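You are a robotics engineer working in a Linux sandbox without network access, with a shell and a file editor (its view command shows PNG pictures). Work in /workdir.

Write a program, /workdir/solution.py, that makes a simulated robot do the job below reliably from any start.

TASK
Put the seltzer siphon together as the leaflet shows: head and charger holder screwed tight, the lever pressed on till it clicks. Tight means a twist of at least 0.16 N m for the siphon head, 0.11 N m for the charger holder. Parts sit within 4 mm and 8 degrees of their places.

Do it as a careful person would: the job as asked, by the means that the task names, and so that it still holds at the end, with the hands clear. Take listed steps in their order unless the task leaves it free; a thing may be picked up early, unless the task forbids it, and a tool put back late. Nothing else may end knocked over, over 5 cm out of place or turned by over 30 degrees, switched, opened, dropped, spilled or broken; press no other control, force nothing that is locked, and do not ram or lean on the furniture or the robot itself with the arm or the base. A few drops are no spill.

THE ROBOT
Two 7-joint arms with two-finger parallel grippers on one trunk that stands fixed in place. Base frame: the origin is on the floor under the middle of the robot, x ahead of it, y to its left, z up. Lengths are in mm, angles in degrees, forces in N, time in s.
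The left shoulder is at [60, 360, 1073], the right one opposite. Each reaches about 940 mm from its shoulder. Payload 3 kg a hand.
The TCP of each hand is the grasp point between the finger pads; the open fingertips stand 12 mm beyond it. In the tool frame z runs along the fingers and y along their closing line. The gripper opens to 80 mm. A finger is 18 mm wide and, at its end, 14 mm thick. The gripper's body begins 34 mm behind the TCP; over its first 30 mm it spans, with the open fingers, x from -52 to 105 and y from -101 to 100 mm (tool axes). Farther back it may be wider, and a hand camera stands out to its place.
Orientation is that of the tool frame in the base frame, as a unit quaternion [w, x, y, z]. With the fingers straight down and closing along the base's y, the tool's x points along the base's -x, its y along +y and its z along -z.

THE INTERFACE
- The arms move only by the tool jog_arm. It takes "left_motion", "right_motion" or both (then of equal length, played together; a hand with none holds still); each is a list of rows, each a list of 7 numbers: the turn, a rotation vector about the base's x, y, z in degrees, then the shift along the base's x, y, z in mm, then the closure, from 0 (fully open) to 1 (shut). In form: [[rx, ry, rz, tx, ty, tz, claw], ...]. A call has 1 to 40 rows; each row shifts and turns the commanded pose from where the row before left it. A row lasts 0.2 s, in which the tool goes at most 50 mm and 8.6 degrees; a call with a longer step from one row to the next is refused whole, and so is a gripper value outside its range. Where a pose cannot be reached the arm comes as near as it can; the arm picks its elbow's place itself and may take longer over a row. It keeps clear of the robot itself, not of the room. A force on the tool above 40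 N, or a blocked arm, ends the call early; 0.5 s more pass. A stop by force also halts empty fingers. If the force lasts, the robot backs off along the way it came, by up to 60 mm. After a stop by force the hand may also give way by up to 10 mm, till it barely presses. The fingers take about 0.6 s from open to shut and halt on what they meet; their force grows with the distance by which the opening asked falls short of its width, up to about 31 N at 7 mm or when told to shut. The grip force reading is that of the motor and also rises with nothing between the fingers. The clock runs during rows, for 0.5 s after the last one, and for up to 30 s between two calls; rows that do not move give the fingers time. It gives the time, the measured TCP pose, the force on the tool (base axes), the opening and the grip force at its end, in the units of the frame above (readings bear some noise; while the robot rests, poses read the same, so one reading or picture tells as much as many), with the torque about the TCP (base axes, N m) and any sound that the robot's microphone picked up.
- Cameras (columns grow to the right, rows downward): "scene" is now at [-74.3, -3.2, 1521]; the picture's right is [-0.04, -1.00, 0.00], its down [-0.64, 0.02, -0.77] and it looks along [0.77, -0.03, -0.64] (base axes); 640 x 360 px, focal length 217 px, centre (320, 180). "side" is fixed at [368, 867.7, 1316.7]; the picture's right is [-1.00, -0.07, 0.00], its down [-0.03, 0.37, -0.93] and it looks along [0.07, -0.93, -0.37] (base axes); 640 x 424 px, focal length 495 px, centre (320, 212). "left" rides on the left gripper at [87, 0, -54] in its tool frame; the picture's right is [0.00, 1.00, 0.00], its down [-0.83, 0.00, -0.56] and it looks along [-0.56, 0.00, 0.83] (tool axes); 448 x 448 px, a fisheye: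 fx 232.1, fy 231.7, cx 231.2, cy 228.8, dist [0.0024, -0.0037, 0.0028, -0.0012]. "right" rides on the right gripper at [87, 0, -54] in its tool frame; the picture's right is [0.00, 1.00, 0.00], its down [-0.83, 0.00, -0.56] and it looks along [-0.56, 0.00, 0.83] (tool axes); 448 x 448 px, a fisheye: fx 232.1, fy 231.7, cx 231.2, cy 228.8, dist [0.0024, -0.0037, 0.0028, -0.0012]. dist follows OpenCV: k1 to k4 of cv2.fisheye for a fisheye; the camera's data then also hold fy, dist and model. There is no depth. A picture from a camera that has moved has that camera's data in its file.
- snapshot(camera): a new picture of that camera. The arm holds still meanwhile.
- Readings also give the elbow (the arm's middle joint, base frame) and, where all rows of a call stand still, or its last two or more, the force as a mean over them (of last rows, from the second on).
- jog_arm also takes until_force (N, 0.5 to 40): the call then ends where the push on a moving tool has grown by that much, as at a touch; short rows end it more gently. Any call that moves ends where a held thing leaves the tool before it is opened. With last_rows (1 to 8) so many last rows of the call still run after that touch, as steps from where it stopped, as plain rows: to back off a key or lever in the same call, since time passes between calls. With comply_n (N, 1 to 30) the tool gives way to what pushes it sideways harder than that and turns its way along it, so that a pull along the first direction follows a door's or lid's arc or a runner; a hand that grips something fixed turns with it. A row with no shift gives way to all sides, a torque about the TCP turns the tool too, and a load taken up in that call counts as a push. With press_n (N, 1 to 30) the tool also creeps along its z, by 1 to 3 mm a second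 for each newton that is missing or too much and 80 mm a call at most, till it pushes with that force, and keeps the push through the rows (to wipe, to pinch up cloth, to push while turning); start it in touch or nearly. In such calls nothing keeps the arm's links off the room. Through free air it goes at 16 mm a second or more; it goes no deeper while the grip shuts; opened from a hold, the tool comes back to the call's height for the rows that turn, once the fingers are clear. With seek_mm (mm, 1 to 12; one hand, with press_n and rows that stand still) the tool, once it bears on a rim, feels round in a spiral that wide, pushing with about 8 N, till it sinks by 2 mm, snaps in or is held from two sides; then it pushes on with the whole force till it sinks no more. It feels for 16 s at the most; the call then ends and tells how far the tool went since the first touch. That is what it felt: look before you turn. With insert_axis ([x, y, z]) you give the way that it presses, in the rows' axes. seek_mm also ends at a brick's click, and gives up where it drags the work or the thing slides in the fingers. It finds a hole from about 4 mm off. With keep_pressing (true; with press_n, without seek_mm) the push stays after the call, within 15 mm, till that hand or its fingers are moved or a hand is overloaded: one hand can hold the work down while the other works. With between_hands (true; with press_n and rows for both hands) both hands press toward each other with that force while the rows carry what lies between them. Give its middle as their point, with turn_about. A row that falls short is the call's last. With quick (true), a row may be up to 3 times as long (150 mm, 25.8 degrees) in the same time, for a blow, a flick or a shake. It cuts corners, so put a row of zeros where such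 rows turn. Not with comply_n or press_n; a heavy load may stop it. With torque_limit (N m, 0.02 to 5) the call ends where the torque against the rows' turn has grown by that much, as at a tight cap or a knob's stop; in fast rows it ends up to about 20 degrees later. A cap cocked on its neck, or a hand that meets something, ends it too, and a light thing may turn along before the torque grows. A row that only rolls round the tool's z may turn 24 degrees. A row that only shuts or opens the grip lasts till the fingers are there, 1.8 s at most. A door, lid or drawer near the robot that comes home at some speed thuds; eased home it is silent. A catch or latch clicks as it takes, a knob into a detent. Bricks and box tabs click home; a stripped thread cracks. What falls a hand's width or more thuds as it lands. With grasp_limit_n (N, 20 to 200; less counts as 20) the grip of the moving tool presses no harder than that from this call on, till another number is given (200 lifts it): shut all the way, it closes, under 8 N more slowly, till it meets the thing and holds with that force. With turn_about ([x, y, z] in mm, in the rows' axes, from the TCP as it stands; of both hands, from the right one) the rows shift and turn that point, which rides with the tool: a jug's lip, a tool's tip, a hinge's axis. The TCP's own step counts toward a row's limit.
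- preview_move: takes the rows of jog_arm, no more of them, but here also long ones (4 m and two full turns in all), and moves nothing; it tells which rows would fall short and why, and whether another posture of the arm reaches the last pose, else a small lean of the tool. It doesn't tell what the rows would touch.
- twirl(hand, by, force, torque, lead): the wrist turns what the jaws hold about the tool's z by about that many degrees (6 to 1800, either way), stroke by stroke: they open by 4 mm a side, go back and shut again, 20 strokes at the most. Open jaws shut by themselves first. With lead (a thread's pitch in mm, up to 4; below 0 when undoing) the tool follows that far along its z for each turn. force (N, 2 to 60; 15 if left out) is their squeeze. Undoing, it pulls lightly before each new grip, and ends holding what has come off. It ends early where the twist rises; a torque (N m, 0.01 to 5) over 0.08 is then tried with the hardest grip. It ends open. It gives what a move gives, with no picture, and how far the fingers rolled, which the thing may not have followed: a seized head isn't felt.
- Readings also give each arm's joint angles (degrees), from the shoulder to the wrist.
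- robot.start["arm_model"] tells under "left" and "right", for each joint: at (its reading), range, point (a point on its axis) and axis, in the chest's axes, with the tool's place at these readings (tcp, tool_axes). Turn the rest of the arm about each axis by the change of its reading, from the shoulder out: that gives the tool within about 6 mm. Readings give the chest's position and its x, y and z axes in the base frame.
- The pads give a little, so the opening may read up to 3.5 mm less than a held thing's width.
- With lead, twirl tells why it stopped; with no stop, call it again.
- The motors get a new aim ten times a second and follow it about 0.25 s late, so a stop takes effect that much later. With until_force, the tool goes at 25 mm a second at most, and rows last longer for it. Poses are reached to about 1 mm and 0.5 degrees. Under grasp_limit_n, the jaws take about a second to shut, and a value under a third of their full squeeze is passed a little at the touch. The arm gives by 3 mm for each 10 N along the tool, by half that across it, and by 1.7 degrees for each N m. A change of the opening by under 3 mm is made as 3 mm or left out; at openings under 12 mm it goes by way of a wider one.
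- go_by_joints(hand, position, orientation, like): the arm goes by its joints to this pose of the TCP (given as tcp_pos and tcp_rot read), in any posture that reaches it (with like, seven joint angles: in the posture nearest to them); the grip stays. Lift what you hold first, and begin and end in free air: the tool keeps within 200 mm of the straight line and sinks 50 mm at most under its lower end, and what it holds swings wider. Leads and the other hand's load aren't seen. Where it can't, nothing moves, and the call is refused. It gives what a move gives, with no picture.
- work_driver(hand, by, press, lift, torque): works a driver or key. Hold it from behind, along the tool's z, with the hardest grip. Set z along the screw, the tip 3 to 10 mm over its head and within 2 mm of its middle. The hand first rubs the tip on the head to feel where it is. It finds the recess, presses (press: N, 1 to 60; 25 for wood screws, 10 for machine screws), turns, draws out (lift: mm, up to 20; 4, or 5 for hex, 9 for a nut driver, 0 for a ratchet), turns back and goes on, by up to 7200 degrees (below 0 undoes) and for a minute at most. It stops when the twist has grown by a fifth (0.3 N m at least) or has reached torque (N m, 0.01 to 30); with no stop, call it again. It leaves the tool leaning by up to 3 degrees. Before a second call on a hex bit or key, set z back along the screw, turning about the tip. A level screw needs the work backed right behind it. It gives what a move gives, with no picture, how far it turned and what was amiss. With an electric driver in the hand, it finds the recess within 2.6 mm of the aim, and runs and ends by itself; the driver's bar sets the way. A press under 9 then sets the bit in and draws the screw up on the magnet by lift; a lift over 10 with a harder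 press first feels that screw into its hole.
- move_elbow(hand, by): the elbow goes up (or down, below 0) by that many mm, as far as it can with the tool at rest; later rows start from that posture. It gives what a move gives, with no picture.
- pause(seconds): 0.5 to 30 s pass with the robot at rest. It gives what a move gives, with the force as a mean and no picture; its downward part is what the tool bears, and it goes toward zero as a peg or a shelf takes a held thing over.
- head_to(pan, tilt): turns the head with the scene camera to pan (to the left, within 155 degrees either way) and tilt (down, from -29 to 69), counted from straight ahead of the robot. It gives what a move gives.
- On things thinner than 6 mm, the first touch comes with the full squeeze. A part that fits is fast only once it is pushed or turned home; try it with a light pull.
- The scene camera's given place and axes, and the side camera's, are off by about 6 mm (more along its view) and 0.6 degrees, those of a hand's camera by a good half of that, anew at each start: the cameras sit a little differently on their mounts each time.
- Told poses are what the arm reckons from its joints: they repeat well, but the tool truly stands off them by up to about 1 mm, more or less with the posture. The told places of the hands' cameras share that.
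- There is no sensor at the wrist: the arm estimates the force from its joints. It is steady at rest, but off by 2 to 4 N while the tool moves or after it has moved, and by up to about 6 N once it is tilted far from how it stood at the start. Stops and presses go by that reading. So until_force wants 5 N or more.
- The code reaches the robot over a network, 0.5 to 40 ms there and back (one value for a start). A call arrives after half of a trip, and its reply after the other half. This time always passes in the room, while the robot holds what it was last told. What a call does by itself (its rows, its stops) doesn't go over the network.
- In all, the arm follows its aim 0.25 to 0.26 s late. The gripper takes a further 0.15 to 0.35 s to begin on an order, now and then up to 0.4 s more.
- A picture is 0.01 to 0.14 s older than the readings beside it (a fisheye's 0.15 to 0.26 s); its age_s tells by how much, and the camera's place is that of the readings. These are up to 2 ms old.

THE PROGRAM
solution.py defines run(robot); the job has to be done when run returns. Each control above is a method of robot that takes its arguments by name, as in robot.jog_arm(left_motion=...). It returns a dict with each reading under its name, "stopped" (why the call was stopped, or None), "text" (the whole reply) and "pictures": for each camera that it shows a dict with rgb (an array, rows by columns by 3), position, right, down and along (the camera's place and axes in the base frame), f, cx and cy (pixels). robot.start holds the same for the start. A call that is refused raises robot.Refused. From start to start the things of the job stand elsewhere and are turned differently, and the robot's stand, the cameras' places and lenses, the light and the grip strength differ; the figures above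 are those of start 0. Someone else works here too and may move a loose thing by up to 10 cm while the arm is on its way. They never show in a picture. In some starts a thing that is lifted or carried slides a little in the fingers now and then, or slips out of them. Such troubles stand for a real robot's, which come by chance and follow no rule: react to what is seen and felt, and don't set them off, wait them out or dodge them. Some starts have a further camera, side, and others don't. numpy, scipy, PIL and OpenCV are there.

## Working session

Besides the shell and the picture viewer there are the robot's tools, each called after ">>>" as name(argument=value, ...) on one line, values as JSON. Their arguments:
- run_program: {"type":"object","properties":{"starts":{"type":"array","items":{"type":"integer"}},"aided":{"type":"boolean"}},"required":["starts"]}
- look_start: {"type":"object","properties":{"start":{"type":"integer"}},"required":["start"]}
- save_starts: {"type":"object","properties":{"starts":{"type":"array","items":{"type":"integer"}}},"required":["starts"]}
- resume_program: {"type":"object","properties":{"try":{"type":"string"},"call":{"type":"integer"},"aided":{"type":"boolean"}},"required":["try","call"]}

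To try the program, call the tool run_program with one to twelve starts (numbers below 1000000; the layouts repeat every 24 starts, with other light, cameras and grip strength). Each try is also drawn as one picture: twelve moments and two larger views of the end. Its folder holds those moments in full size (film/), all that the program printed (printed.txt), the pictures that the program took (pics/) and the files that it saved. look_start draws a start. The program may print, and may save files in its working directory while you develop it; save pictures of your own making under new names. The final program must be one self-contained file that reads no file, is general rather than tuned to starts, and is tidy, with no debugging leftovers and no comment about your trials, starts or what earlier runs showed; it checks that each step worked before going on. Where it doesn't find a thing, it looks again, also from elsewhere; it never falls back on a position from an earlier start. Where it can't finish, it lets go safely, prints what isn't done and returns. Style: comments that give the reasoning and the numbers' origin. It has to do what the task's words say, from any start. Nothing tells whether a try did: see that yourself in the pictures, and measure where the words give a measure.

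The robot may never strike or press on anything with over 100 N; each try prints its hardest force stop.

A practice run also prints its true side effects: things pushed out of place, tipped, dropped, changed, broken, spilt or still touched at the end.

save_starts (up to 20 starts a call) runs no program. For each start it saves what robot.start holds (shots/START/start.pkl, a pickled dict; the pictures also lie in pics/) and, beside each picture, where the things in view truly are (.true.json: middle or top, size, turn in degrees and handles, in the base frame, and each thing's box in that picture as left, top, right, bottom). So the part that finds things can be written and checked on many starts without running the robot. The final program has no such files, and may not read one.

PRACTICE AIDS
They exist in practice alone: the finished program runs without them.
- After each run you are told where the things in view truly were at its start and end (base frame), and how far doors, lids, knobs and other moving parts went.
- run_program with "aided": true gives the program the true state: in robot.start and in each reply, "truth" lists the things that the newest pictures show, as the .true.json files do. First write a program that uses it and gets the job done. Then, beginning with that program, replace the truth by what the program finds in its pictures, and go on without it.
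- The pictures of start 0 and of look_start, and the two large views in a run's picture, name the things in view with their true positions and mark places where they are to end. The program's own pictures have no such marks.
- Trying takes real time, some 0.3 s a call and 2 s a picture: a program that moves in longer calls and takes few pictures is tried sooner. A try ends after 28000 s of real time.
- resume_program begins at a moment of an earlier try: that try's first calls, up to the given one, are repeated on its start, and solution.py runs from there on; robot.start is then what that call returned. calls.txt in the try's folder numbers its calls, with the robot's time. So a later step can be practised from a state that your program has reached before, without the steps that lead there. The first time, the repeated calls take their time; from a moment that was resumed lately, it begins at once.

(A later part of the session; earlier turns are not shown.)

```bash
cd /workdir; cat src/c_vision.py src/d_find.py
```

```text
# ---------------------------------------------------------------------------- pictures

# Brightness, red against green and yellow against blue, from R, G and B.
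TONES = np.array([[0.3, 0.59, 0.11], [1, -1, 0], [0.5, 0.5, -1]], np.float32)
# The way in which each stuff differs from what is usually around it: in those tones, or in
# how yellow it is for its brightness. That tells the outline of brass from its highlights.
CONTRAST = np.array([[0, 0, 0, 0], [-1, 0, 0, 0], [-0.2, -0.3, -0.9, 0], [0, 1, 0.2, 0],
                     [0, 0, 0, 0.5], [0.2, 0.3, 1, 0]], np.float32)


def ramp(value, low, high):
    return np.clip((value - low) / (high - low), 0, 1)


def likeness(tones, stuff):
    """How much colours (with the bench at brightness 1 and neutral) look like a stuff, 0 to 1."""
    light = tones[..., 0]
    red, yellow = tones[..., 1] / (light + 0.15), tones[..., 2] / (light + 0.15)
    plain = ramp(np.hypot(red, yellow), 0.4, 0.22)
    if stuff == BLUE:
        return ramp(-yellow, 0.25, 0.5)
    if stuff == RED:
        return ramp(red - 0.6 * np.maximum(yellow, 0), 0.15, 0.35)
    if stuff in (BRASS, WOOD):
        return ramp(yellow, 0.15, 0.35) * ramp(red - yellow, 0.1, -0.05)
    return ramp(light, 0.9, 0.65) * plain if stuff == BLACK else plain


def read_at(image, pixels, outside=0.0):
    flat = pixels.reshape(-1, 2).astype(np.float32)
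    padded = np.resize(flat, (len(flat) // 1024 + 1, 1024, 2))  # remap takes no long rows
    values = cv2.remap(image, padded, None, cv2.INTER_LINEAR, borderValue=outside)
    return values.reshape(-1, *image.shape[2:])[:len(flat)].reshape(
        pixels.shape[:-1] + image.shape[2:])


def camera_pose(data):
    pose = shift(*data["position"])
    pose[:3, :3] = Rotation.from_matrix(
        np.c_[data["right"], data["down"], data["along"]]).as_matrix()
    return pose


class Picture:
    """A hand camera's picture, with the poses that both tools had when it was taken."""

    def __init__(self, data, hand, mount, tools, openings, grey):
        self.data, self.hand, self.mount, self.tools = data, hand, mount, tools
        self.fingers = {name: [Body(FINGER, turn(z=way) @ shift(x=openings[name] / 2), name)
                               for way in (90, -90)] for name in HANDS}
        self.grippers = [body for name in HANDS
                         for body in self.fingers[name] + [Body(PALM, np.eye(4), name)]]
        rgb = np.asarray(data["rgb"], np.float32)
        # The bench is grey and fills most of its plane: it gives exposure and white balance.
        # Seen more flatly than 20 degrees it mirrors the room; then the last grey has to do.
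        bench = np.mgrid[560:920:12, -600:500:12, TABLE:TABLE + 1].reshape(3, -1).T
        bench = bench[unit(self.camera[:3, 3] - bench)[:, 2] > 0.34]
        bench = bench[self.shows(bench, self.grippers)]
        self.grey = np.median(read_at(rgb, self.project(bench)), 0) if len(bench) > 200 else grey
        self.tones = rgb / np.maximum(self.grey, 8, dtype=np.float32) @ TONES.T
        self.slopes = {}

    @property
    def camera(self):
        return self.tools[self.hand].pose @ self.mount.pose

    def pose_of(self, body):
        return body.pose if body.hand is None else self.tools[body.hand].pose @ body.pose

    def project(self, points):
        data, local = self.data, carried(inverse(self.camera), points)
        off = np.hypot(local[..., 0], local[..., 1]) + 1e-9
        angle = np.arctan2(off, local[..., 2])
        bent = angle * np.polyval([*data["dist"][::-1], 1], np.minimum(angle, 1.3) ** 2)
        return (local[..., :2] * (bent / off)[..., None] * (data["f"], data["fy"])
                + (data["cx"], data["cy"]))

    def shows(self, points, bodies=()):
        """Which points lie inside the picture and are not hidden by one of the bodies."""
        pixels = self.project(points)
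        rows, columns = self.data["rgb"].shape[:2]
        seen = ((pixels > 4) & (pixels < (columns - 5, rows - 5))).all(1)
        # The fisheye's image circle ends 1.1 rad off its axis.
        seen &= length(pixels - (self.data["cx"], self.data["cy"])) < 1.06 * self.data["f"]
        for body in bodies:
            undo = inverse(self.pose_of(body))
            seen[seen] = ~body.shape.hides(carried(undo, points[seen]),
                                           carried(undo, self.camera[:3, 3]))
        return seen

    def clear(self, bodies=()):
        """An image that is 1 where the camera looks past the grippers and these bodies."""
        image = np.zeros(self.tones.shape[:2], np.float32)
        cv2.circle(image, (round(self.data["cx"]), round(self.data["cy"])),
                   round(1.06 * self.data["f"]), 1, -1)
        for body in [*self.grippers, *bodies]:
            for solid in body.shape.solids:
                points = carried(self.pose_of(body), solid.samples[::7, 0])
                pixels = self.project(points)[unit(points - self.camera[:3, 3])
                                              @ self.camera[:3, 2] > 0.1]
                if len(pixels):
                    cv2.fillConvexPoly(image, cv2.convexHull(pixels.astype(np.int32)), 0)
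        return cv2.erode(image, np.ones((7, 7)))

    def slope(self, blur):
        if blur not in self.slopes:
            soft = cv2.GaussianBlur(self.tones, (0, 0), blur)
            soft = np.dstack([soft, soft[..., 2] / (soft[..., 0] + 0.15)])
            gain = 1.25 * math.hypot(blur, 1.0)  # so that a step gives about its own height
            self.slopes[blur] = [cv2.Sobel(soft, -1, 1 - way, way, ksize=1) * gain for way in (0, 1)]
        return self.slopes[blur]


class Outline:
    """The edges of a body that a picture should show."""

    def __init__(self, picture, body, others=(), most=400):
        self.picture, self.body = picture, body
        shape, pose = body.shape, picture.pose_of(body)
        sight = unit(carried(inverse(pose), picture.camera[:3, 3]) - shape.points)
        facing = np.einsum("nkj,nj->nk", shape.samples[:, 2:], sight)
        border = (facing[:, 0] * facing[:, 1] < 0) & ~shape.in_bore
        self.blockers = [*picture.grippers, body, *(other for other in others if other is not body)]
        self.face = np.flatnonzero((facing.min(1) > 0.45) & ~shape.sharp)
        chosen = np.flatnonzero(border | (shape.sharp & (facing.max(1) > 0)))[:most]
        chosen = chosen[picture.shows(carried(pose, shape.points[chosen]), self.blockers)]
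        self.points = carried(pose, shape.points[chosen])
        self.pixels = picture.project(self.points)
        # flow[n, j] is how far sample n moves in the picture for 1 mm along base axis j.
        self.flow = (picture.project(self.points[:, None] + 0.1 * np.eye(3))
                     - self.pixels[:, None]) * 10
        tangent, one, two = np.einsum("nkj,njp->knp", shape.samples[chosen, 1:] @ pose[:3, :3].T,
                                      self.flow)
        self.normal = unit(tangent[:, ::-1] * (1, -1))
        self.normal *= np.where((self.normal * (one + two)).sum(1) < 0, -1, 1)[:, None]
        self.border, self.stuff = border[chosen], shape.stuff[chosen]
        # Samples closer together than 2 px share their evidence; creases are less sure.
        self.weight = np.minimum(length(tangent) * 1.2, 1) * np.where(self.border, 1, 0.6)
        # An edge may be off by a pixel or, from close by, by most of a millimetre.
        away = length(self.points - picture.camera[:3, 3])
        self.doubt = np.maximum(0.8 * picture.data["f"] / away, 1)

    def strength(self, pixels, blur):
        """How well the picture shows each sample's edge at pixels[..., n, :]."""
        across = sum(read_at(slope, pixels) * self.normal[:, way, None].astype(np.float32)
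                     for way, slope in enumerate(self.picture.slope(blur)))
        any_step = length(across * np.float32([1, 0.7, 0.7, 0]))
        right_step = np.maximum(-(across * CONTRAST[self.stuff]).sum(-1), 0)
        return np.where(self.border & (self.stuff != GREY),
                        np.minimum(any_step, 2 * right_step + 0.15 * any_step), any_step)

    def edges(self, reach):
        """The offsets (outward, in doubts) and clearness (0 to 1) of the edges near each sample."""
        offsets = np.arange(-reach - 0.5, reach + 0.6, 0.5)
        profile = self.strength(self.pixels + np.outer(offsets, self.doubt)[..., None] * self.normal, 0.7)
        before, peak, after = profile[:-2], profile[1:-1], profile[2:]
        is_peak = (peak > before) & (peak >= after)
        nudge = 0.25 * (after - before) / np.maximum(2 * peak - before - after, 1e-6)
        clearness = is_peak * peak ** 2 / (peak ** 2 + 0.1 ** 2 + (0.35 * peak.max(0)) ** 2)
        return offsets[1:-1, None] + nudge * is_peak, clearness

    def colours(self):
        """The likeness of the body's visible faces to their stuffs, and those stuffs."""
        face = self.face[:150]
        points = carried(self.picture.pose_of(self.body), self.body.shape.points[face])
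        seen = self.picture.shows(points, self.blockers)
        tones = read_at(self.picture.tones, self.picture.project(points[seen]))
        stuff = self.body.shape.stuff[face][seen]
        return np.choose(stuff, [likeness(tones, each) for each in range(6)]), stuff


class Play:
    """A way in which bodies may be off together: spreads along and about a pivot's axes."""

    def __init__(self, bodies, spread, pivot=None):
        self.bodies, self.spread = bodies, np.array(spread, float)
        self.pivot = Body(None, shift(*bodies[0].pose[:3, 3]) if pivot is None else pivot,
                          bodies[0].hand)
        self.first = [body.pose for body in bodies]

    def set(self, amounts):
        step = amounts * self.spread
        move = self.pivot.pose @ shift(*step[:3]) @ turn(*step[3:]) @ inverse(self.pivot.pose)
        for body, first in zip(self.bodies, self.first):
            body.pose = move @ first

    def flow(self, outline):
        """How far each sample moves in its picture for one spread of each of the six ways."""
        picture, body = outline.picture, outline.body
        sign = (int(body in self.bodies or picture.tools.get(body.hand) in self.bodies)
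                - int(picture.mount in self.bodies or picture.tools[picture.hand] in self.bodies))
        pivot = picture.pose_of(self.pivot)
        axes, arms = pivot[:3, :3].T, outline.points - pivot[:3, 3]
        moves = np.concatenate([np.broadcast_to(axes, (len(arms), 3, 3)),
                                np.radians(np.cross(axes, arms[:, None]))], 1)
        return sign * moves @ outline.flow * self.spread[:, None]


def fit(pictures, bodies, plays, others=(), reaches=(6, 3, 2)):
    """Moves things within their plays till the bodies' outlines lie on the pictures' edges.

    Each sample is drawn to the clear edges within reach (px), ever more to the nearest one.
    """
    amounts = np.zeros(6 * len(plays))
    for reach in reaches:
        outlines = [Outline(picture, body, [*bodies, *others])
                    for picture in pictures for body in bodies]
        outlines += [Outline(picture, finger) for picture in pictures
                     for finger in picture.fingers[picture.hand]
                     if any(picture.mount in play.bodies for play in plays)]
        outlines = [outline for outline in outlines if len(outline.points)]
        if not outlines:
            return
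        rates = np.vstack([np.hstack([np.einsum("nkp,np->nk", play.flow(outline), outline.normal)
                                      for play in plays]) / outline.doubt[:, None]
                           for outline in outlines])
        offsets, clearness = np.concatenate([outline.edges(reach) for outline in outlines], -1)
        weight = np.concatenate([outline.weight for outline in outlines])
        step = np.zeros_like(amounts)
        for width in np.geomspace(reach / 2, max(reach / 5, 0.6), 12):
            share = clearness * np.exp(-0.5 * ((offsets - rates @ step) / width) ** 2)
            total = share.sum(0) + 1e-9
            pull = rates.T * (weight * total / (total + 0.25))
            step = np.linalg.solve(pull @ rates + np.eye(len(step)),
                                   pull @ ((share * offsets).sum(0) / total) - amounts)
        amounts += step
        for play, own in zip(plays, amounts.reshape(-1, 6)):
            play.set(own)


def agreement(pictures, body, others=()):
    """How well the pictures bear out the body's outline and its colours, from 0 to 1.

    The outline has to show on all sides: one long edge of something else is not enough.
    """
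    found, due, likes, stuffs = np.zeros(6), np.zeros(6), [], []
    for picture in pictures:
        outline = Outline(picture, body, others)
        if len(outline.points):
            offsets, clearness = outline.edges(2)
            hit = (ramp(clearness, 0.15, 0.7) * ramp(abs(offsets), 1.8, 0.6)).max(0)
            weight = outline.weight * np.where(outline.border, 1, 0.2)
            outward = np.einsum("njp,np->jn", outline.flow, outline.normal)
            sector = np.floor(np.arctan2(outward[1], outward[0]) * 3 / np.pi).astype(int) % 6
            found += np.bincount(sector, weight * hit, 6)
            due += np.bincount(sector, weight, 6)
        like, stuff = outline.colours()
        likes, stuffs = np.r_[likes, like], np.r_[stuffs, stuff]
    if due.sum() < 8:
        return 0.0
    edges = np.average(np.sqrt(found / (due + 1e-9)), weights=np.sqrt(due)) ** 2
    shares = [likes[stuffs == each].mean() for each in set(stuffs) if (stuffs == each).sum() > 5]
    return edges * ramp(min(shares, default=0.0), 0.05, 0.5)


# Agreements: parts get 0.5 to 0.95, shadows and other things up to about 0.4, bare bench 0.2.
STILL_THERE, FOUND, SURE = 0.33, 0.42, 0.78

# Evenly strewn points in a six-sided box (steps of square roots of primes never line up).
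STREWN = (np.arange(4000)[:, None] * np.sqrt([2, 3, 5, 7, 11, 13]) + 0.5) % 1 * 2 - 1


def search(pictures, bodies, play, others=(), count=400):
    """Sets the play to the best of many tries within its spreads, and returns its score.

    This gets within reach of fit(). bodies(picture) lists what is looked for in a picture.
    """
    tries = STREWN[:count]
    scores, due = np.zeros(count), 5.0
    for picture in pictures:
        for body in bodies(picture):
            outline = Outline(picture, body, others, most=90)
            if len(outline.points):
                pixels = outline.pixels + np.tensordot(tries, play.flow(outline), (1, 1))
                strength = outline.strength(pixels, 1.5)
                weight = outline.weight * np.where(outline.border, 1, 0.5)
                scores += strength / (strength + 0.25) @ weight
                due += weight.sum()
    play.set(tries[scores.argmax()])
    return scores.max() / due


# ---------------------------------------------------------------------------- finding things

STEP = 4.0
BENCH_X, BENCH_Y = np.arange(450, 1040, STEP), np.arange(-760, 560, STEP)


def bench_plane(height):
    return np.stack(np.broadcast_arrays(BENCH_X[:, None], BENCH_Y, height), -1)


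def grounded(name, pose):
    """The pose, shifted so that the thing touches the bench and has its middle over the origin."""
    shape = SHAPES[name]
    return shift(*-carried(pose, shape.middle)[:2], TABLE - carried(pose, shape.points)[:, 2].min()) @ pose


def resting(name, tilt=0.0, side=0.0):
    """The pose of a thing on the bench that leans toward this side of its own."""
    return grounded(name, turn(y=tilt) @ turn(z=-side))


# The ways in which things come to rest: the faces of their convex hulls that lie under their
# middles of weight. The head can lie on any two of spout, socket, pin and skirt.
RESTS = {name: [resting(name, *way) for way in ways] for name, ways in {
    "bottle": [(0, 0)], "rack": [(0, 0)], "seal": [(0, 0)], "tube": [(86.6, 0)], "charger": [(90, 0)],
    "sleeve": [(0, 0), (86.1, 0), (180, 0)], "holder": [(90, 0), (0, 0), (180, 0)],
    "head": [(0, 0), (45, 50), (92, 165), (98, -71), (131, -61), (151, 25)],
    "lever": [(0, 0), (96, 94), (96, -94), (171, 180)]}.items()}
SEAL_ON_PEG = shift(z=20)
IN_RACK = {"tube": [shift(z=6)], "sleeve": [shift(-55, 0, 20), shift(55, 0, 20)]}
SET_UP = {"seal": [SEAL_ON_PEG @ resting("seal")], "charger": [resting("charger")]}

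# What gives each thing away: its stuff, and the middle and radius of the patch made of it.
SIGNS = {"bottle": (BLUE, (0, 0, 80), 31), "rack": (WOOD, (0, 0, 30), 40),
         "seal": (RED, (0, 0, 3), 15), "head": (BRASS, (0, SOCKET, 36), 11),
         "holder": (BLACK, (0, 0, 28), 18), "charger": (BRASS, (0, 0, 38), 9),
         "lever": (BLACK, (-18, 0, 6), 12), "sleeve": (GREY, (0, 0, 32), 18),
         "tube": (GREY, (0, 0, 100), 9)}


def laid_on_plane(pictures, images, height):
    """The pictures' images on a level plane: NaN where it is out of sight or seen too flatly."""
    plane = bench_plane(height)
    return np.array([np.where(unit(picture.camera[:3, 3] - plane)[..., 2] > 0.42,
                              read_at(image, picture.project(plane), np.nan), np.nan)
                     for picture, image in zip(pictures, images)])


def busy(picture):
    """An image of where the picture shows an edge or a colour, as bare bench doesn't."""
    image = length(np.hypot(*picture.slope(0.7))[..., :3]) > 0.16
    image |= likeness(cv2.GaussianBlur(picture.tones, (0, 0), 1), GREY) < 0.7
    return cv2.dilate(image.astype(np.float32), np.ones((3, 3)))


def patches(picture, stuff, others):
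    """An image of where the stuff may be: NaN where known things are in the way."""
    like = busy(picture) if stuff == GREY else likeness(picture.tones, stuff)
    if stuff == BLACK:
        # It counts where it stands out from what is around, which a shadow doesn't.
        light = cv2.GaussianBlur(picture.tones[..., 0], (0, 0), 1) + 0.02
        around = cv2.morphologyEx(light, cv2.MORPH_CLOSE,
                                  cv2.getStructuringElement(cv2.MORPH_ELLIPSE, (35, 35)))
        like = like * ramp(np.log(around / light), 0.2, 0.45)
    return np.where(picture.clear(others) > 0, like, np.nan).astype(np.float32)


def suspects(pictures, images, height, radius, longest, taken):
    """The middles of patches on which the images agree at this height, the best one first.

    Left out are long rims, what lies over or under one of the points that are taken, and
    what is too far off for either arm.
    """
    layers, plane = laid_on_plane(pictures, images, height), bench_plane(height)
    like = (np.nansum(layers, 0) / (np.isfinite(layers).sum(0) + 0.5)) ** 2
    like *= KDTree(taken[:, :2]).query(plane[..., :2], distance_upper_bound=8)[0] > 7
    like *= np.min([length(plane - shoulder) for shoulder in SHOULDERS.values()], 0) < 1000
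    size = radius / STEP
    patch = ndimage.gaussian_filter(like, 0.6 * size) - ndimage.gaussian_filter(like, 2 * size)
    while patch.max() > 0.03:
        blobs = ndimage.label(patch > 0.4 * patch.max())[0]
        blob = blobs == blobs.flat[patch.argmax()]
        if np.ptp(plane[blob], axis=0).max() < longest:
            yield np.average(plane[blob], 0, patch[blob])
        patch[ndimage.binary_dilation(blob, iterations=round(size))] = 0


def best_views(pictures, body, others, count):
    """The pictures that show the body largest and least hidden."""
    def merit(picture):
        points = carried(picture.pose_of(body), body.shape.points[:30])
        seen = picture.shows(points, [*picture.grippers, *others]).mean()
        return seen ** 2 / length(points[0] - picture.camera[:3, 3])

    merits = [merit(picture) for picture in pictures]
    return [pictures[n] for n in np.argsort(merits)[::-1][:count] if merits[n] > 0.3 * max(merits)]


def is_round(name, pose):
    """Whether turning the part about the vertical changes nothing."""
    return name not in ("head", "lever", "rack") and abs(pose[2, 2]) > 0.95


def guesses(name, rest, point, pictures, others):
    """Rough poses for a part that has its patch at this point: the turns that suit the edges."""
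    pivot, centred = shift(*point), shift(*-carried(rest, SIGNS[name][1])) @ rest
    views = best_views(pictures, Body(SHAPES[name], pivot @ centred), others, 2)
    slack, tries = 0.3 * np.ptp(carried(rest, SHAPES[name].points)[:, 0]) + 3, []
    for yaw in [0] if is_round(name, rest) else range(0, 360, 20):
        body = Body(SHAPES[name], pivot @ turn(z=yaw) @ centred)
        for share in (1, 0.3):
            play = Play([body], share * np.array([slack, 8, 0, 0, 0, 11]), body.pose @ inverse(centred))
            score = search(views, lambda _, body=body: [body], play, count=int(30 * share * slack))
        tries.append((score, body.pose))
    # The ends of a long part look much alike, so the runners-up get their chance.
    return [pose for _, pose in sorted(tries, key=lambda each: -each[0])[:4]]


def settled(name, pose, pictures, others, slack=3.0):
    """The part fitted to the pictures near a pose, and how well they bear it out (0 to 1)."""
    body = Body(SHAPES[name], pose)
    views = best_views(pictures, body, others, 4)
    spread = np.array([1, 1, 0, 0, 0, 0 if is_round(name, pose) else 1.5])
    search(views, lambda _: [body], Play([body], slack * spread, shift(*body.middle)), others)
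    # In a flat view, the arm's small error in height would pass for a large one in distance.
    spread[2] = 0.3
    fit(views, [body], [Play([body], 2 * spread, shift(*body.middle))], others, (3, 2))
    score = agreement(views, body, others)
    body.pose[2, 3] = pose[2, 3]
    return body, score


def find(name, rests, pictures, others, clutter):
    """The part, if the pictures show it anywhere on the bench in one of these ways to rest."""
    stuff, sign, radius = SIGNS[name]
    images = [patches(picture, stuff, others) for picture in pictures]
    taken = np.vstack([cloud(others), clutter])
    longest = length(SHAPES[name].high - SHAPES[name].low) + 30
    points = [suspects(pictures, images, carried(rest, sign)[2], radius, longest, taken)
              for rest in rests]
    best, most = None, FOUND
    for _ in range(6):
        for rest, point in zip(rests, [next(each, None) for each in points]):
            for pose in () if point is None else guesses(name, rest, point, pictures, others):
                body, score = settled(name, pose, pictures, others)
                if score > most:
                    best, most = body, score
        if most > SURE:
            break
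    return best


def front_edge(pictures):
    """The x at which the bench begins: the strongest line across its plane, near the robot."""
    layers = laid_on_plane(pictures, [picture.tones[..., 0] for picture in pictures], TABLE)
    steps = np.clip(layers[:, 2:] - layers[:, :-2], -0.2, 0.2)[:, BENCH_X[1:-1] < 680]
    lines = np.nansum(steps, (0, 2)) / (np.isfinite(steps).sum((0, 2)) + 200)
    return BENCH_X[1 + abs(lines).argmax()]


def strangers(pictures, known, edge):
    """Points that fill whatever else stands on the bench, and some of the air around it.

    A point is taken where nearly all pictures are busy.
    """
    images = [patches(picture, GREY, known) for picture in pictures]
    heights, taken = TABLE + np.arange(4, 100, 6), []
    for height in heights:
        layers = laid_on_plane(pictures, images, height)
        taken.append(np.nansum(layers, 0) > np.maximum(0.9 * np.isfinite(layers).sum(0), 1.5))
    lumps = ndimage.label(np.array(taken) & (BENCH_X[:, None] > edge + 30), np.ones((3, 3, 3)))[0]
    real = (lumps > 0) & (np.bincount(lumps.ravel()) > 40)[lumps]  # smaller lumps are chance
    points = np.array([bench_plane(height) for height in heights])[real]
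    return np.unique(np.round(points / 8), axis=0) * 8
```

```bash
cd /workdir; cat src/e_arm.py
```

```text
# ---------------------------------------------------------------------------- arms

def spots_of(poses, hand):
    """Tool poses as x, y, z, yaw and two swings. Ways are straight lines in these numbers.

    The last joint spans 328 degrees. The yaw is counted from the middle of that span, which
    turns with the arm, so that no way leads across the gap.
    """
    poses = np.reshape(poses, (-1, 4, 4))
    turned = Rotation.from_matrix((poses @ turn(y=180))[:, :3, :3])
    _, _, z, w = turned.as_quat().T
    reach = poses[:, :3, 3] - SHOULDERS[hand]
    middle = np.degrees(np.arctan2(reach[:, 1], reach[:, 0])) - 45 * SIDE[hand]
    yaw = middle + wrapped(np.degrees(2 * np.arctan2(z, w)) - middle)
    swing = (Rotation.from_rotvec(-yaw[:, None] * UP, True) * turned).as_rotvec(True)
    return np.c_[poses[:, :3, 3], yaw, swing[:, :2]]


def poses_at(spots):
    flat = np.reshape(spots, (-1, 6))
    poses = np.tile(np.eye(4), (len(flat), 1, 1))
    poses[:, :3, 3] = flat[:, :3]
    poses[:, :3, :3] = (Rotation.from_rotvec(flat[:, 3:4] * UP, True)
                        * Rotation.from_rotvec(flat[:, [4, 5, 3]] * (1, 1, 0), True)).as_matrix()
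    return (poses @ turn(y=180)).reshape(*np.shape(spots)[:-1], 4, 4)


def way_through(spots, step=40.0, swing=7.5):
    """The tool's pose after each row of a move through the spots, at step mm a row."""
    rows = []
    for first, second in zip(spots, spots[1:]):
        change = second - first
        count = max(length(change[:3]) / step, length(change[3:]) / swing, 1)
        rows += list(np.linspace(first, second, math.ceil(count) + 1)[1:])
    return poses_at(np.array(rows))


def hand_balls(opening):
    """Balls (x, y, z, radius in the tool frame) that fill fingers, gripper, camera and wrist."""
    fingers = [(x, side * (opening / 2 + y), z, radius) for side in (1, -1)
               for x, y, z, radius in ((3, 7, 5, 7), (-3, 7, 5, 7), (0, 9, -4, 8.5),
                                       (0, 14, -14, 8.5), (0, 17, -25, 10))]
    body = [(0, y, z, 22.5) for y in range(-80, 81, 16) for z in (-55, -80)]
    rest = [(-39, 0, -61, 19), (90, 0, -66, 23), (55, 0, -75, 12), (0, 0, -100, 40),
            (0, 0, -140, 48), (0, 0, -190, 52), (0, 0, -240, 52), (-50, 50, -130, 27),
            (-50, -50, -130, 27)]
    return np.array(fingers + body + rest, float)


def placed_balls(poses, balls):
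    centres = np.einsum("...ij,bj->...bi", poses[..., :3, :3], balls[:, :3])
    centres += poses[..., None, :3, 3]
    return np.concatenate([centres, np.broadcast_to(balls[:, 3:], centres[..., :1].shape)], -1)


class Arm:
    """Plays moves through on the arm's model, many at a time."""

    def __init__(self, hand, model, chest):
        self.hand, self.zero = hand, np.array(model["at"], float)
        self.limits = np.array(model["range"], float)
        self.limits[3, 0] = 33  # the elbow is straight at 27 degrees
        self.points = carried(chest, model["point"])
        self.axes = unit(np.array(model["axis"]) @ chest[:3, :3].T)
        self.tool = shift(*model["tcp"])
        self.tool[:3, :3] = np.transpose(model["tool_axes"])
        self.tool = chest @ self.tool
        self.twists = np.zeros((7, 4, 4))
        self.twists[:, :3, :3] = np.cross(np.eye(3), self.axes[:, None])
        self.twists[:, :3, 3] = np.cross(self.points, self.axes)
        # The forearm runs back from the wrist, which is wider along its own hinge.
        along = self.axes[4] * np.sign(self.axes[4] @ (self.points[4] - self.points[3]))
        self.forearm = np.array([
            [*(self.points[4] - back * along + aside * self.axes[5]), radius]
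            for back, aside, radius in [(back, 0, 58) for back in range(0, 400, 55)]
            + [(back, aside, 42) for back in (0, 55, 110, 165) for aside in (-75, 75)]])
        self.home = tool_pose((500, 400 * SIDE[hand], 1090))
        self.home_joints = self.reach(self.home[None], self.zero, self.tool)[0][0]

    def links(self, joints):
        angles = np.radians(joints - self.zero)[..., None, None]
        steps = (np.eye(4) + np.sin(angles) * self.twists
                 + (1 - np.cos(angles)) * (self.twists @ self.twists))
        return np.stack(list(itertools.accumulate(np.moveaxis(steps, -3, 0), np.matmul)), -3)

    def follow(self, joints, ways):
        """The joints along ways[row, n], and the strain on each way (inf: it can't be gone).

        The robot takes the smallest joint motion that does a row, and so does this.
        """
        # A joint that is near its end already may come back from there.
        low, high = np.minimum(self.limits[:, 0], joints - 6), np.maximum(self.limits[:, 1], joints + 6)
        joints = np.tile(joints, (ways.shape[1], 1))
        track, lost = [], np.zeros(len(joints), bool)
        for row, goals in enumerate([*ways, ways[-1], ways[-1], ways[-1]]):
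            links = self.links(joints)
            tools = links[:, 6] @ self.tool
            axes = np.einsum("nkij,kj->nki", links[..., :3, :3], self.axes)
            pivots = np.einsum("nkij,kj->nki", links[..., :3, :3], self.points) + links[..., :3, 3]
            rates = np.concatenate([np.cross(axes, tools[:, None, :3, 3] - pivots) / 300, axes], 2)
            miss = np.c_[(goals - tools)[:, :3, 3] / 300, np.radians(turn_between(tools, goals))]
            solved = np.linalg.solve(rates.transpose(0, 2, 1) @ rates + 1e-3 * np.eye(6),
                                     miss[..., None])
            joints = joints + np.degrees(rates @ solved)[..., 0]
            lost |= length(miss) > (0.01 if row > len(ways) + 1 else 0.6)
            track.append(joints)
        track = np.array(track)
        leeway = np.minimum(track - low, high - track).min(0)
        strain = (np.maximum(25 - leeway, 0) ** 2).sum(1) / 200
        return track, np.where(lost | (leeway.min(1) < 3), np.inf, strain)

    def reach(self, goals, joints=None, tool=None):
        """The joints at each of the goals and the strain, coming straight from home."""
        first = spots_of(self.home if tool is None else tool, self.hand)
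        ways = poses_at(np.linspace(first, spots_of(goals, self.hand), 16)[1:])
        track, strain = self.follow(self.home_joints if joints is None else joints, ways)
        return track[-1], strain

    def balls(self, joints, tools, opening):
        return np.concatenate([placed_balls(tools, hand_balls(opening)),
                               placed_balls(self.links(joints)[..., 4, :, :], self.forearm)], -2)


def gaps(balls, points):
    """The least room between each set of balls[n, :] and the points, up to 40 mm."""
    room = np.full(balls.shape[:-1], 40.0)
    if len(points):
        reach = balls[..., 3:] + 40
        near = ((balls[..., :3] > points.min(0) - reach)
                & (balls[..., :3] < points.max(0) + reach)).all(-1)
        distance = KDTree(points).query(balls[near][:, :3], distance_upper_bound=100)[0]
        room[near] = np.minimum(distance - balls[near][:, 3], 40)
    return room.min(-1)


BARRED = 200.0  # what costs more than this isn't done


def crowding(room):
    """The cost of passing this close: none from 25 mm on, barred under 4 mm."""
    return (np.maximum(25 - room, 0) / 10) ** 2 + 2 * BARRED * np.maximum(4.5 - room, 0)


def jostling(balls, theirs):
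    """The cost of each set of balls[n, :] beside those of the other arm.

    The robot itself won't let its thick links come within 25 mm of the other arm.
    """
    def radii(some):
        return np.where(some[..., 3] > 41, some[..., 3] + 22, some[..., 3] + 2)

    apart = cdist(balls[..., :3].reshape(-1, 3), theirs[:, :3]) - radii(theirs)
    return crowding((apart.min(1).reshape(balls.shape[:2]) - radii(balls)).min(1))


class Rig:
    """The robot, what it knows of the bench, and moves that keep clear of all that."""

    def __init__(self, robot):
        self.robot, self.now = robot, robot.start
        chest = shift(*self.now["chest position"])
        chest[:3, :3] = np.transpose(self.now["chest axes"])
        self.arms = {hand: Arm(hand, self.now["arm_model"][hand], chest) for hand in HANDS}
        self.closure = {hand: 0.0 for hand in HANDS}
        shots = {hand: self.now["pictures"][hand] for hand in HANDS}
        self.misread, self.told_mounts = {hand: np.zeros(3) for hand in HANDS}, {}
        self.mounts = {hand: Body(None, inverse(self.pose(hand)) @ camera_pose(shot), hand)
                       for hand, shot in shots.items()}
        self.greys = {hand: np.median(shot["rgb"], (0, 1)) for hand, shot in shots.items()}
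        self.things, self.strangers, self.edge, self.heard = {}, np.empty((0, 3)), None, ""

    def pose(self, hand):
        pose = shift(*self.now[hand + "_tcp_pos"] - self.misread[hand])
        pose[:3, :3] = Rotation.from_quat(np.roll(self.now[hand + "_tcp_rot"], -1)).as_matrix()
        return pose

    def joints(self, hand):
        return np.array(self.now[hand + "_joint angles"], float)

    def opening(self, hand):
        return self.now[hand + "_opening"]

    def balls(self, hand):
        return self.arms[hand].balls(self.joints(hand), self.pose(hand), self.opening(hand))

    def short_of(self, hand, goal):
        return length((self.pose(hand) - goal)[:3, 3])

    def held(self, hand):
        return [body for body in self.things.values() if body.hand == hand]

    def standing(self, *apart):
        return [body for body in self.things.values() if body.hand is None and body not in apart]

    def look(self, *hands):
        """A picture from each of these hands. They share the bodies that stand for the tools."""
        tools = {hand: Body(None, self.pose(hand)) for hand in HANDS}
        openings, pictures = {hand: self.opening(hand) for hand in HANDS}, []
        for hand in hands:
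            picture = Picture(self.robot.snapshot(camera=hand)["pictures"][hand], hand,
                              self.mounts[hand], tools, openings, self.greys[hand])
            self.greys[hand] = picture.grey
            if self.told_mounts:
                self.steady(picture)
                self.misread[hand] += (self.pose(hand) - tools[hand].pose)[:3, 3]
            pictures.append(picture)
        return pictures

    def steady(self, picture):
        """Takes the tool's pose from the camera's, since its own reading is a millimetre off."""
        told = self.told_mounts[picture.hand]
        picture.tools[picture.hand].pose = camera_pose(picture.data) @ inverse(told)

    def jog(self, hand, way, rest=0, **options):
        """Goes through the poses, one a row, then rests for some rows. Returns why it stopped."""
        poses = np.array([self.pose(hand), *way])
        rows = np.zeros((len(way) + rest, 7))
        if len(way):
            rows[:len(way), :6] = np.c_[turn_between(poses[:-1], poses[1:]),
                                        np.diff(poses[:, :3, 3], axis=0)]
        rows[:, 6] = self.closure[hand]
        for first in range(0, len(rows), 40):
            self.now = self.robot.jog_arm(**{hand + "_motion": rows[first:first + 40].tolist()},
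                                          **options)
            self.heard += str(self.now.get("heard") or "")
            if self.now["stopped"]:
                break
        return self.now["stopped"]

    def slide(self, hand, goal, step=15.0, swing=7.5, **options):
        """Straight to the goal. 15 mm a row keeps a chance knock under about 50 N."""
        way = way_through(spots_of([self.pose(hand), goal], hand), step, swing)
        return self.jog(hand, way, **options)

    def rise(self, hand, by, step=15.0, **options):
        return self.slide(hand, shift(z=by) @ self.pose(hand), step, **options)

    def grip(self, hand, opening):
        self.closure[hand] = 1 - min(opening, 80) / 80
        self.jog(hand, [], rest=3)

    def cost(self, hand, joints, tools, opening, aim=(), load=()):
        """How crowded the arm is in each of these states. It may come 8 mm closer to its aim."""
        balls = self.arms[hand].balls(joints, tools, opening)
        room = (balls[..., 2] - balls[..., 3]).min(-1) - TABLE
        cost = 2 * BARRED * (room < 1) + crowding(gaps(balls, cloud(aim)) * 2 + 8) / 2
        cost += crowding((balls[:, 10:, 2] - balls[:, 10:, 3]).min(-1) - TABLE) / 2
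        for body in load:
            points = carried(body.pose, body.shape.points[:120])
            points = placed_balls(tools, np.c_[points, np.zeros(len(points))])
            cost += 2 * BARRED * (points[..., 2].min(-1) < TABLE + 4)
            balls = np.hstack([balls, points])
        cost += crowding(gaps(balls, cloud(self.standing(*aim))))
        # Strange things are known only roughly and taken too large, so they forbid nothing.
        cost += (np.clip(20 - gaps(balls, self.strangers), 0, 40) / 12) ** 2
        return cost + jostling(balls, self.balls(OTHER[hand]))

    def rate(self, hand, tools, opening, aim=(), back=(0, 0, 0)):
        """The cost of having the tool at each of these poses, and drawn back from there."""
        total = np.zeros(len(tools))
        for share in (0, 1, 0.2, 0.5) if np.any(back) else (0,):
            alive = np.flatnonzero(np.isfinite(total))
            poses = np.array(tools)
            poses[:, :3, 3] += share * np.asarray(back)
            if len(alive):
                joints, cost = self.arms[hand].reach(poses[alive])
                fine = np.isfinite(cost)
                if fine.any():
                    cost[fine] += self.cost(hand, joints[fine], poses[alive][fine], opening, aim)
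                total[alive] = np.maximum(total[alive], np.where(cost < BARRED, cost, np.inf))
        return total

    def routes(self, hand, goal):
        """Lists of spots that lead to the goal: straight, round a side or over the top."""
        first, last = spots_of([self.pose(hand), goal], hand)
        aside = np.r_[unit(np.cross(last[:3] - first[:3], UP)), 0, 0, 0]
        yield first, last
        for by in (-140, -70, 70, 140):
            yield first, (first + last) / 2 + by * aside, last
        for lift, inward, swing in itertools.product(range(0, 330, 45), (0, 0.12), (1, 0.4)):
            corners = np.array([first, last]) * [1, 1, 1, 1, swing, swing]
            corners[:, :3] += inward * (SHOULDERS[hand] - corners[:, :3])
            corners[:, 2] = max(first[2], last[2]) + lift
            if corners[0, 2] < 1220 or not lift:
                yield first, *corners, last
        # A load may also keep low till it is beside a high goal, and rise only there.
        if self.held(hand) and last[2] > first[2] + 90:
            for lift, away, yaw in itertools.product((0, 45), (70, 115, 160), range(0, 360, 45)):
                corners = np.array([first, [*last[:4], *first[4:]], last])
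                corners[1:, :3] += np.outer((away, 0.7 * away), turn(z=yaw)[:3, 0])
                corners[:2, 2] = first[2] + lift
                yield first, *corners[0 if lift else 1:], last

    def hazard(self, way, load):
        """The cost of carrying along this way. What falls far or near the edge may get lost."""
        if not load:
            return 0.0
        points = placed_balls(way, np.c_[cloud(load)[:60], np.zeros(60)])
        high = ramp(points[..., 2].min(1) - TABLE, 10, 130)
        inside = points[..., 0].mean(1) - self.edge
        return (high * (1 + ramp(inside, 150, 30)) + ramp(inside, 70, 10)).sum() / 4

    def travel(self, hand, goal, aim=(), rest=0, step=40.0):
        """To the goal through free air, by the cheapest of the routes."""
        arm, load, best, least = self.arms[hand], self.held(hand), None, BARRED
        opening = max(self.opening(hand), 80 * (1 - self.closure[hand]))
        ways = [way_through(route, step) for route in self.routes(hand, goal)]
        costs = [len(way) / 12 + self.hazard(way, load) for way in ways]
        for cost, way in sorted(zip(costs, ways), key=operator.itemgetter(0)):
            if cost > least:
                break
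            fine = way_through(spots_of([self.pose(hand)] * 2 + [*way], hand), 21, 5)
            track, strain = arm.follow(self.joints(hand), fine[:, None])
            cost += strain[0]
            if cost < least:
                crowded = self.cost(hand, track[:len(fine), 0], fine, opening, aim, load)
                # Close quarters at the ends can't be helped, and from a barred state it may get out.
                unavoidable = np.maximum(np.minimum.accumulate(crowded), min(crowded[[0, -1]].max(), 9))
                cost += 4 * (crowded - unavoidable).max()
            if cost < least:
                best, least = way, cost
        if best is None:
            raise Trouble(f"no free way for the {hand} hand")
        stopped = self.jog(hand, best, rest)
        if stopped or self.short_of(hand, goal) > 6:
            raise Trouble(f"the {hand} hand didn't arrive: {stopped or 'it fell short'}")

    def park(self, hand):
        arm = self.arms[hand]
        if abs(self.pose(hand) - arm.home).max() > 5:
            self.travel(hand, arm.home)
        # The elbow wanders from move to move, and the plans start from the home posture.
        if abs(self.joints(hand) - arm.home_joints).max() > 20 and not self.held(hand):
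            self.now = self.robot.go_by_joints(
                hand=hand, position=arm.home[:3, 3].tolist(), orientation=[0, 0, 1, 0],
                like=arm.home_joints.tolist())

    def park_both(self):
        """The hand that is nearer its home goes first, which makes way for the other."""
        for hand in sorted(HANDS, key=lambda each: self.short_of(each, self.arms[each].home)):
            self.park(hand)
```

```bash
cd /workdir; cat src/f_bench.py
```

```text
# ---------------------------------------------------------------------------- knowing the bench

# Where each hand looks from (x, y) and the yaws of its pictures. Several yaws at one place
# tell how the camera sits on the hand.
STATIONS = {"left": [((690, 150), (75, 0, -100)), ((730, 0), (-160,))],
            "right": [((690, -330), (-75, 0, 100)), ((740, -170), (160,))]}
LOOKOUT = 1050.0  # the fingers then pass 45 mm over the finished siphon
LANDMARKS = ("bottle", "rack", "seal")  # plain to find even with a camera that is off
LOOSE = ("tube", "sleeve", "head", "holder", "charger", "lever")  # each masks the later ones


class Bench(Rig):
    """Finds the things and keeps track of them."""

    def __init__(self, robot):
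        super().__init__(robot)
        self.built, self.calibrated = ["bottle"], False
        self.clutter = np.empty((0, 3))  # the strangers' feet, from before any part could stray

    @property
    def siphon(self):
        return [self.things[name] for name in self.built if name in self.things]

    def tour(self, aside):
        """Pictures of the whole bench by the empty hands, a list for each station."""
        stations = []
        for hand in HANDS:
            if not self.held(hand):
                self.park(OTHER[hand])
                self.grip(hand, 80)
                for point, yaws in STATIONS[hand]:
                    stations.append([])
                    for yaw in yaws:
                        self.travel(hand, tool_pose((*np.add(point, aside), LOOKOUT), yaw), rest=2)
                        stations[-1] += self.look(hand)
                self.park(hand)
        return stations

    def survey(self, wanted):
        """Finds all things anew. While a wanted one is missing it looks again from elsewhere."""
        for aside in ((0, 0), (-80, -130), (-40, 130)):
            stations = self.tour(aside)
            pictures = sum(stations, [])
            if not self.calibrated:
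                self.find_mounts(pictures)
            whole = len(stations) == 4  # one hand alone doesn't see all of the bench
            missing = [name for name in LANDMARKS if not self.spot(name, pictures, whole)]
            self.adjust(stations, LANDMARKS)
            missing += [name for name in LOOSE if not self.spot(name, pictures, whole)]
            self.calibrated = True
            if whole:
                self.edge = front_edge(pictures)
                self.strangers = strangers(pictures, self.standing(), self.edge)
            if not (missing or len(self.clutter)):
                self.clutter = self.strangers[self.strangers[:, 2] < TABLE + 30]
            if not set(missing) & {"bottle", *wanted}:
                break
        return missing

    def find_mounts(self, pictures):
        """A camera sits off its told place, most of all along its view. The fingers show how far."""
        for hand, mount in self.mounts.items():
            own = [picture for picture in pictures if picture.hand == hand]
            # The error of the tool's reading doesn't turn with the hand, so it averages out.
            mount.pose = self.told_mounts[hand] = np.mean(
                [inverse(each.tools[hand].pose) @ camera_pose(each.data) for each in own], 0)
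            for picture in own:
                self.steady(picture)
            search(own, lambda picture: picture.fingers[picture.hand],
                   Play([mount], [10, 10, 14, 0, 0, 0], mount.pose), count=4000)
            fit(own, [], [Play([mount], [3, 3, 6, 0.1, 0.1, 0.1], mount.pose)])

    def adjust(self, stations, names):
        """Fits these things to all pictures at once, and at first the cameras' mounts too."""
        bodies = [self.things[name] for name in names if self.things.get(name) in self.standing()
                  and name not in self.built[1:]]
        plays = [Play(self.siphon if body in self.siphon else [body], [3, 3, 0, 0, 0, 2])
                 for body in bodies]
        plays += [Play([picture.tools[picture.hand] for picture in station],
                       [0.5, 0.5, 0.5, 0.05, 0.05, 0.05]) for station in stations]
        if not self.calibrated:
            plays += [Play([mount], [3, 3, 3, 0.4, 0.4, 0.4]) for mount in self.mounts.values()]
        fit(sum(stations, []), bodies, plays, self.standing())

    def on_siphon(self, name):
        """Whether a part is known to be up on the bottle, rightly seated or not."""
        body = self.things.get(name)
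        if name == "bottle" or body not in self.standing() or "bottle" not in self.things:
            return False
        top = carried(body.pose, body.shape.top) - self.things["bottle"].pose[:3, 3]
        return length(top[:2]) < 50 and top[2] > 170

    def spot(self, name, pictures, forget):
        """Finds a thing where it was, in the rack, or else anywhere. Tells whether it did."""
        old = self.things.get(name)
        if name in self.built[1:] or self.on_siphon(name) or old is not None and old.hand:
            return True
        with_it = {"bottle": filter(self.on_siphon, self.things), "rack": IN_RACK, "seal": ["peg"]}.get(name, ())
        others = self.standing(old, *map(self.things.get, with_it))
        poses = [] if old is None else [old.pose]
        if "rack" in self.things:
            poses += [self.things["rack"].pose @ place for place in IN_RACK.get(name, ())]
        body, score = max((settled(name, pose, pictures, others) for pose in poses),
                          key=lambda each: each[1], default=(None, 0))
        if score < FOUND:
            rests = SET_UP.get(name, []) + RESTS[name]  # the first is how it is laid out
            body = find(name, rests if self.calibrated else rests[:1], pictures, others, self.clutter)
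        if name == "bottle" and old is not None:
            if body is not None:
                self.siphon_moved(body.pose[:3, 3] - old.pose[:3, 3], pictures)
        elif body is not None:
            self.things[name] = body
            if name == "seal" and abs(body.pose[2, 3] - TABLE - SEAL_ON_PEG[2, 3]) < 2:
                self.things["peg"] = Body(SHAPES["peg"], body.pose @ inverse(SEAL_ON_PEG))
        elif forget:
            self.things.pop(name, None)
        return body is not None

    def siphon_moved(self, by, pictures):
        """The bottle is round, so only a head on it can tell whether it has been turned too."""
        bodies = [self.things[name] for name in ("bottle", *filter(self.on_siphon, self.things))]
        for body in bodies:
            body.pose = shift(*by) @ body.pose
        if "head" in self.built:
            head, others = self.things["head"], self.standing(self.things["head"])
            best = max((settled("head", head.pose @ turn(z=yaw), pictures, others, 6)
                        for yaw in range(0, 360, 15)), key=lambda each: each[1])[0]
            yaw = turn_between(head.pose, best.pose)[2]
            Play(bodies, [0, 0, 0, 0, 0, 1]).set(yaw)

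    def confirm(self, name, hand):
        """Fits a thing to a close picture by this hand, which makes up for that arm's own error."""
        old = self.things[name]
        group = self.siphon if name in self.built else [old]
        body, score = settled(name, old.pose, self.look(hand), self.standing(old))
        if score < STILL_THERE:
            raise Trouble(f"the {name} isn't where it was")
        change = body.pose @ inverse(old.pose)
        for each in group:
            each.pose = change @ each.pose

    def watch(self, hand, point, drop=0.0):
        """Brings this hand's camera to see the point from the side, across the other's view.

        It leaves room for the other hand to come down by drop.
        """
        theirs = self.pose(OTHER[hand])
        across = heading(point - (theirs @ self.mounts[OTHER[hand]].pose)[:3, 3])
        gripper = placed_balls(shift(z=-40) @ theirs, hand_balls(0)[10:])  # it will come lower
        off_axis = point - self.things["bottle"].pose[:3, 3]
        tools, costs = [], []
        for yaw, away, up, tilt in itertools.product(
                -SIDE[hand] * np.arange(-20, 150, 20), (260, 330), (50, 110, 170), (25, 45)):
            ahead = turn(z=yaw)[:3, 0]
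            eye = point - away * ahead + up * UP
            tools.append(tool_pose(eye, yaw, tilt) @ shift(*-self.mounts[hand].pose[:3, 3]))
            hidden = (ramp(gaps(gripper, np.linspace(point, eye, 30)), 12, -6)
                      + ramp(off_axis @ ahead, 0.4 * SOCKET, SOCKET))
            # Edges show best against the bench; the room behind may be as dark as a part.
            behind = point + (point - eye) * (point[2] - TABLE) / up
            on_bench = self.edge + 30 < behind[0] < 1000 and abs(behind[1]) < 600
            costs.append(away / 50 + up / 300 + 3 * math.cos(math.radians(yaw - across)) ** 2
                         + 3 * hidden - 1.2 * on_bench)
        costs = costs + jostling(placed_balls(np.array(tools), hand_balls(80)),
                          self.balls(OTHER[hand]) - (0, 0, drop, 0))
        self.closure[hand] = 0.0
        self.travel(hand, tools[np.argmin(costs + self.rate(hand, tools, 80))], rest=2)

    def sight(self, hand, body=None):
        """Fits the siphon, and a part that the hand holds over it, to a picture by each hand.

        The result is true for the working arm: the watching one is taken to be the one that
        is off. Returns the pictures.
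        """
        pictures = self.look(hand, OTHER[hand])
        siphon, others = self.siphon, list(self.things.values())
        watcher = Play([pictures[1].tools[OTHER[hand]]], [1.5, 1.5, 1.5, 0.2, 0.2, 0.2])
        search(pictures, lambda _: siphon, Play(siphon, [4, 4, 0, 0, 0, 0]), others)
        fit(pictures, siphon, [Play(siphon, [3, 3, 0, 0, 0, 3]), watcher], others, (4, 2, 2))
        if agreement(pictures, self.things["bottle"], others) < FOUND:
            raise Trouble("the bottle isn't where it was")
        if body is not None and self.follow_slide(pictures, body) < STILL_THERE:
            raise Trouble("the part can't be made out in the fingers")
        return pictures

    def follow_slide(self, pictures, body):
        """Fits a part in the hand to the pictures, and returns their agreement.

        Between the pads a part can slide and swing, but not shift from one to the other.
        """
        others, best, most = self.standing(), body.pose, 0.0
        pivot = turn(y=math.degrees(math.atan2(body.pose[0, 2], body.pose[2, 2])))
        for slack, swing in ((0, 0), (1, 0), (1, 9), (1, -9), (1, 20), (1, -20)):
            trial = Body(body.shape, turn(y=swing) @ body.pose, body.hand)
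            search(pictures, lambda _, trial=trial: [trial],
                   Play([trial], slack * np.array([9, 0, 14, 0, 5, 0]), pivot), others, 1 + 3000 * slack)
            fit(pictures, [trial], [Play([trial], [2, 0.3, 2, 0.3, 1.5, 2], pivot)], others, (4, 2, 2))
            score = agreement(pictures, trial, others) - 0.07 * slack  # mostly it hasn't slid
            if score > most:
                best, most = trial.pose, score
            if slack and most > SURE:
                break
        body.pose = best
        return most
```

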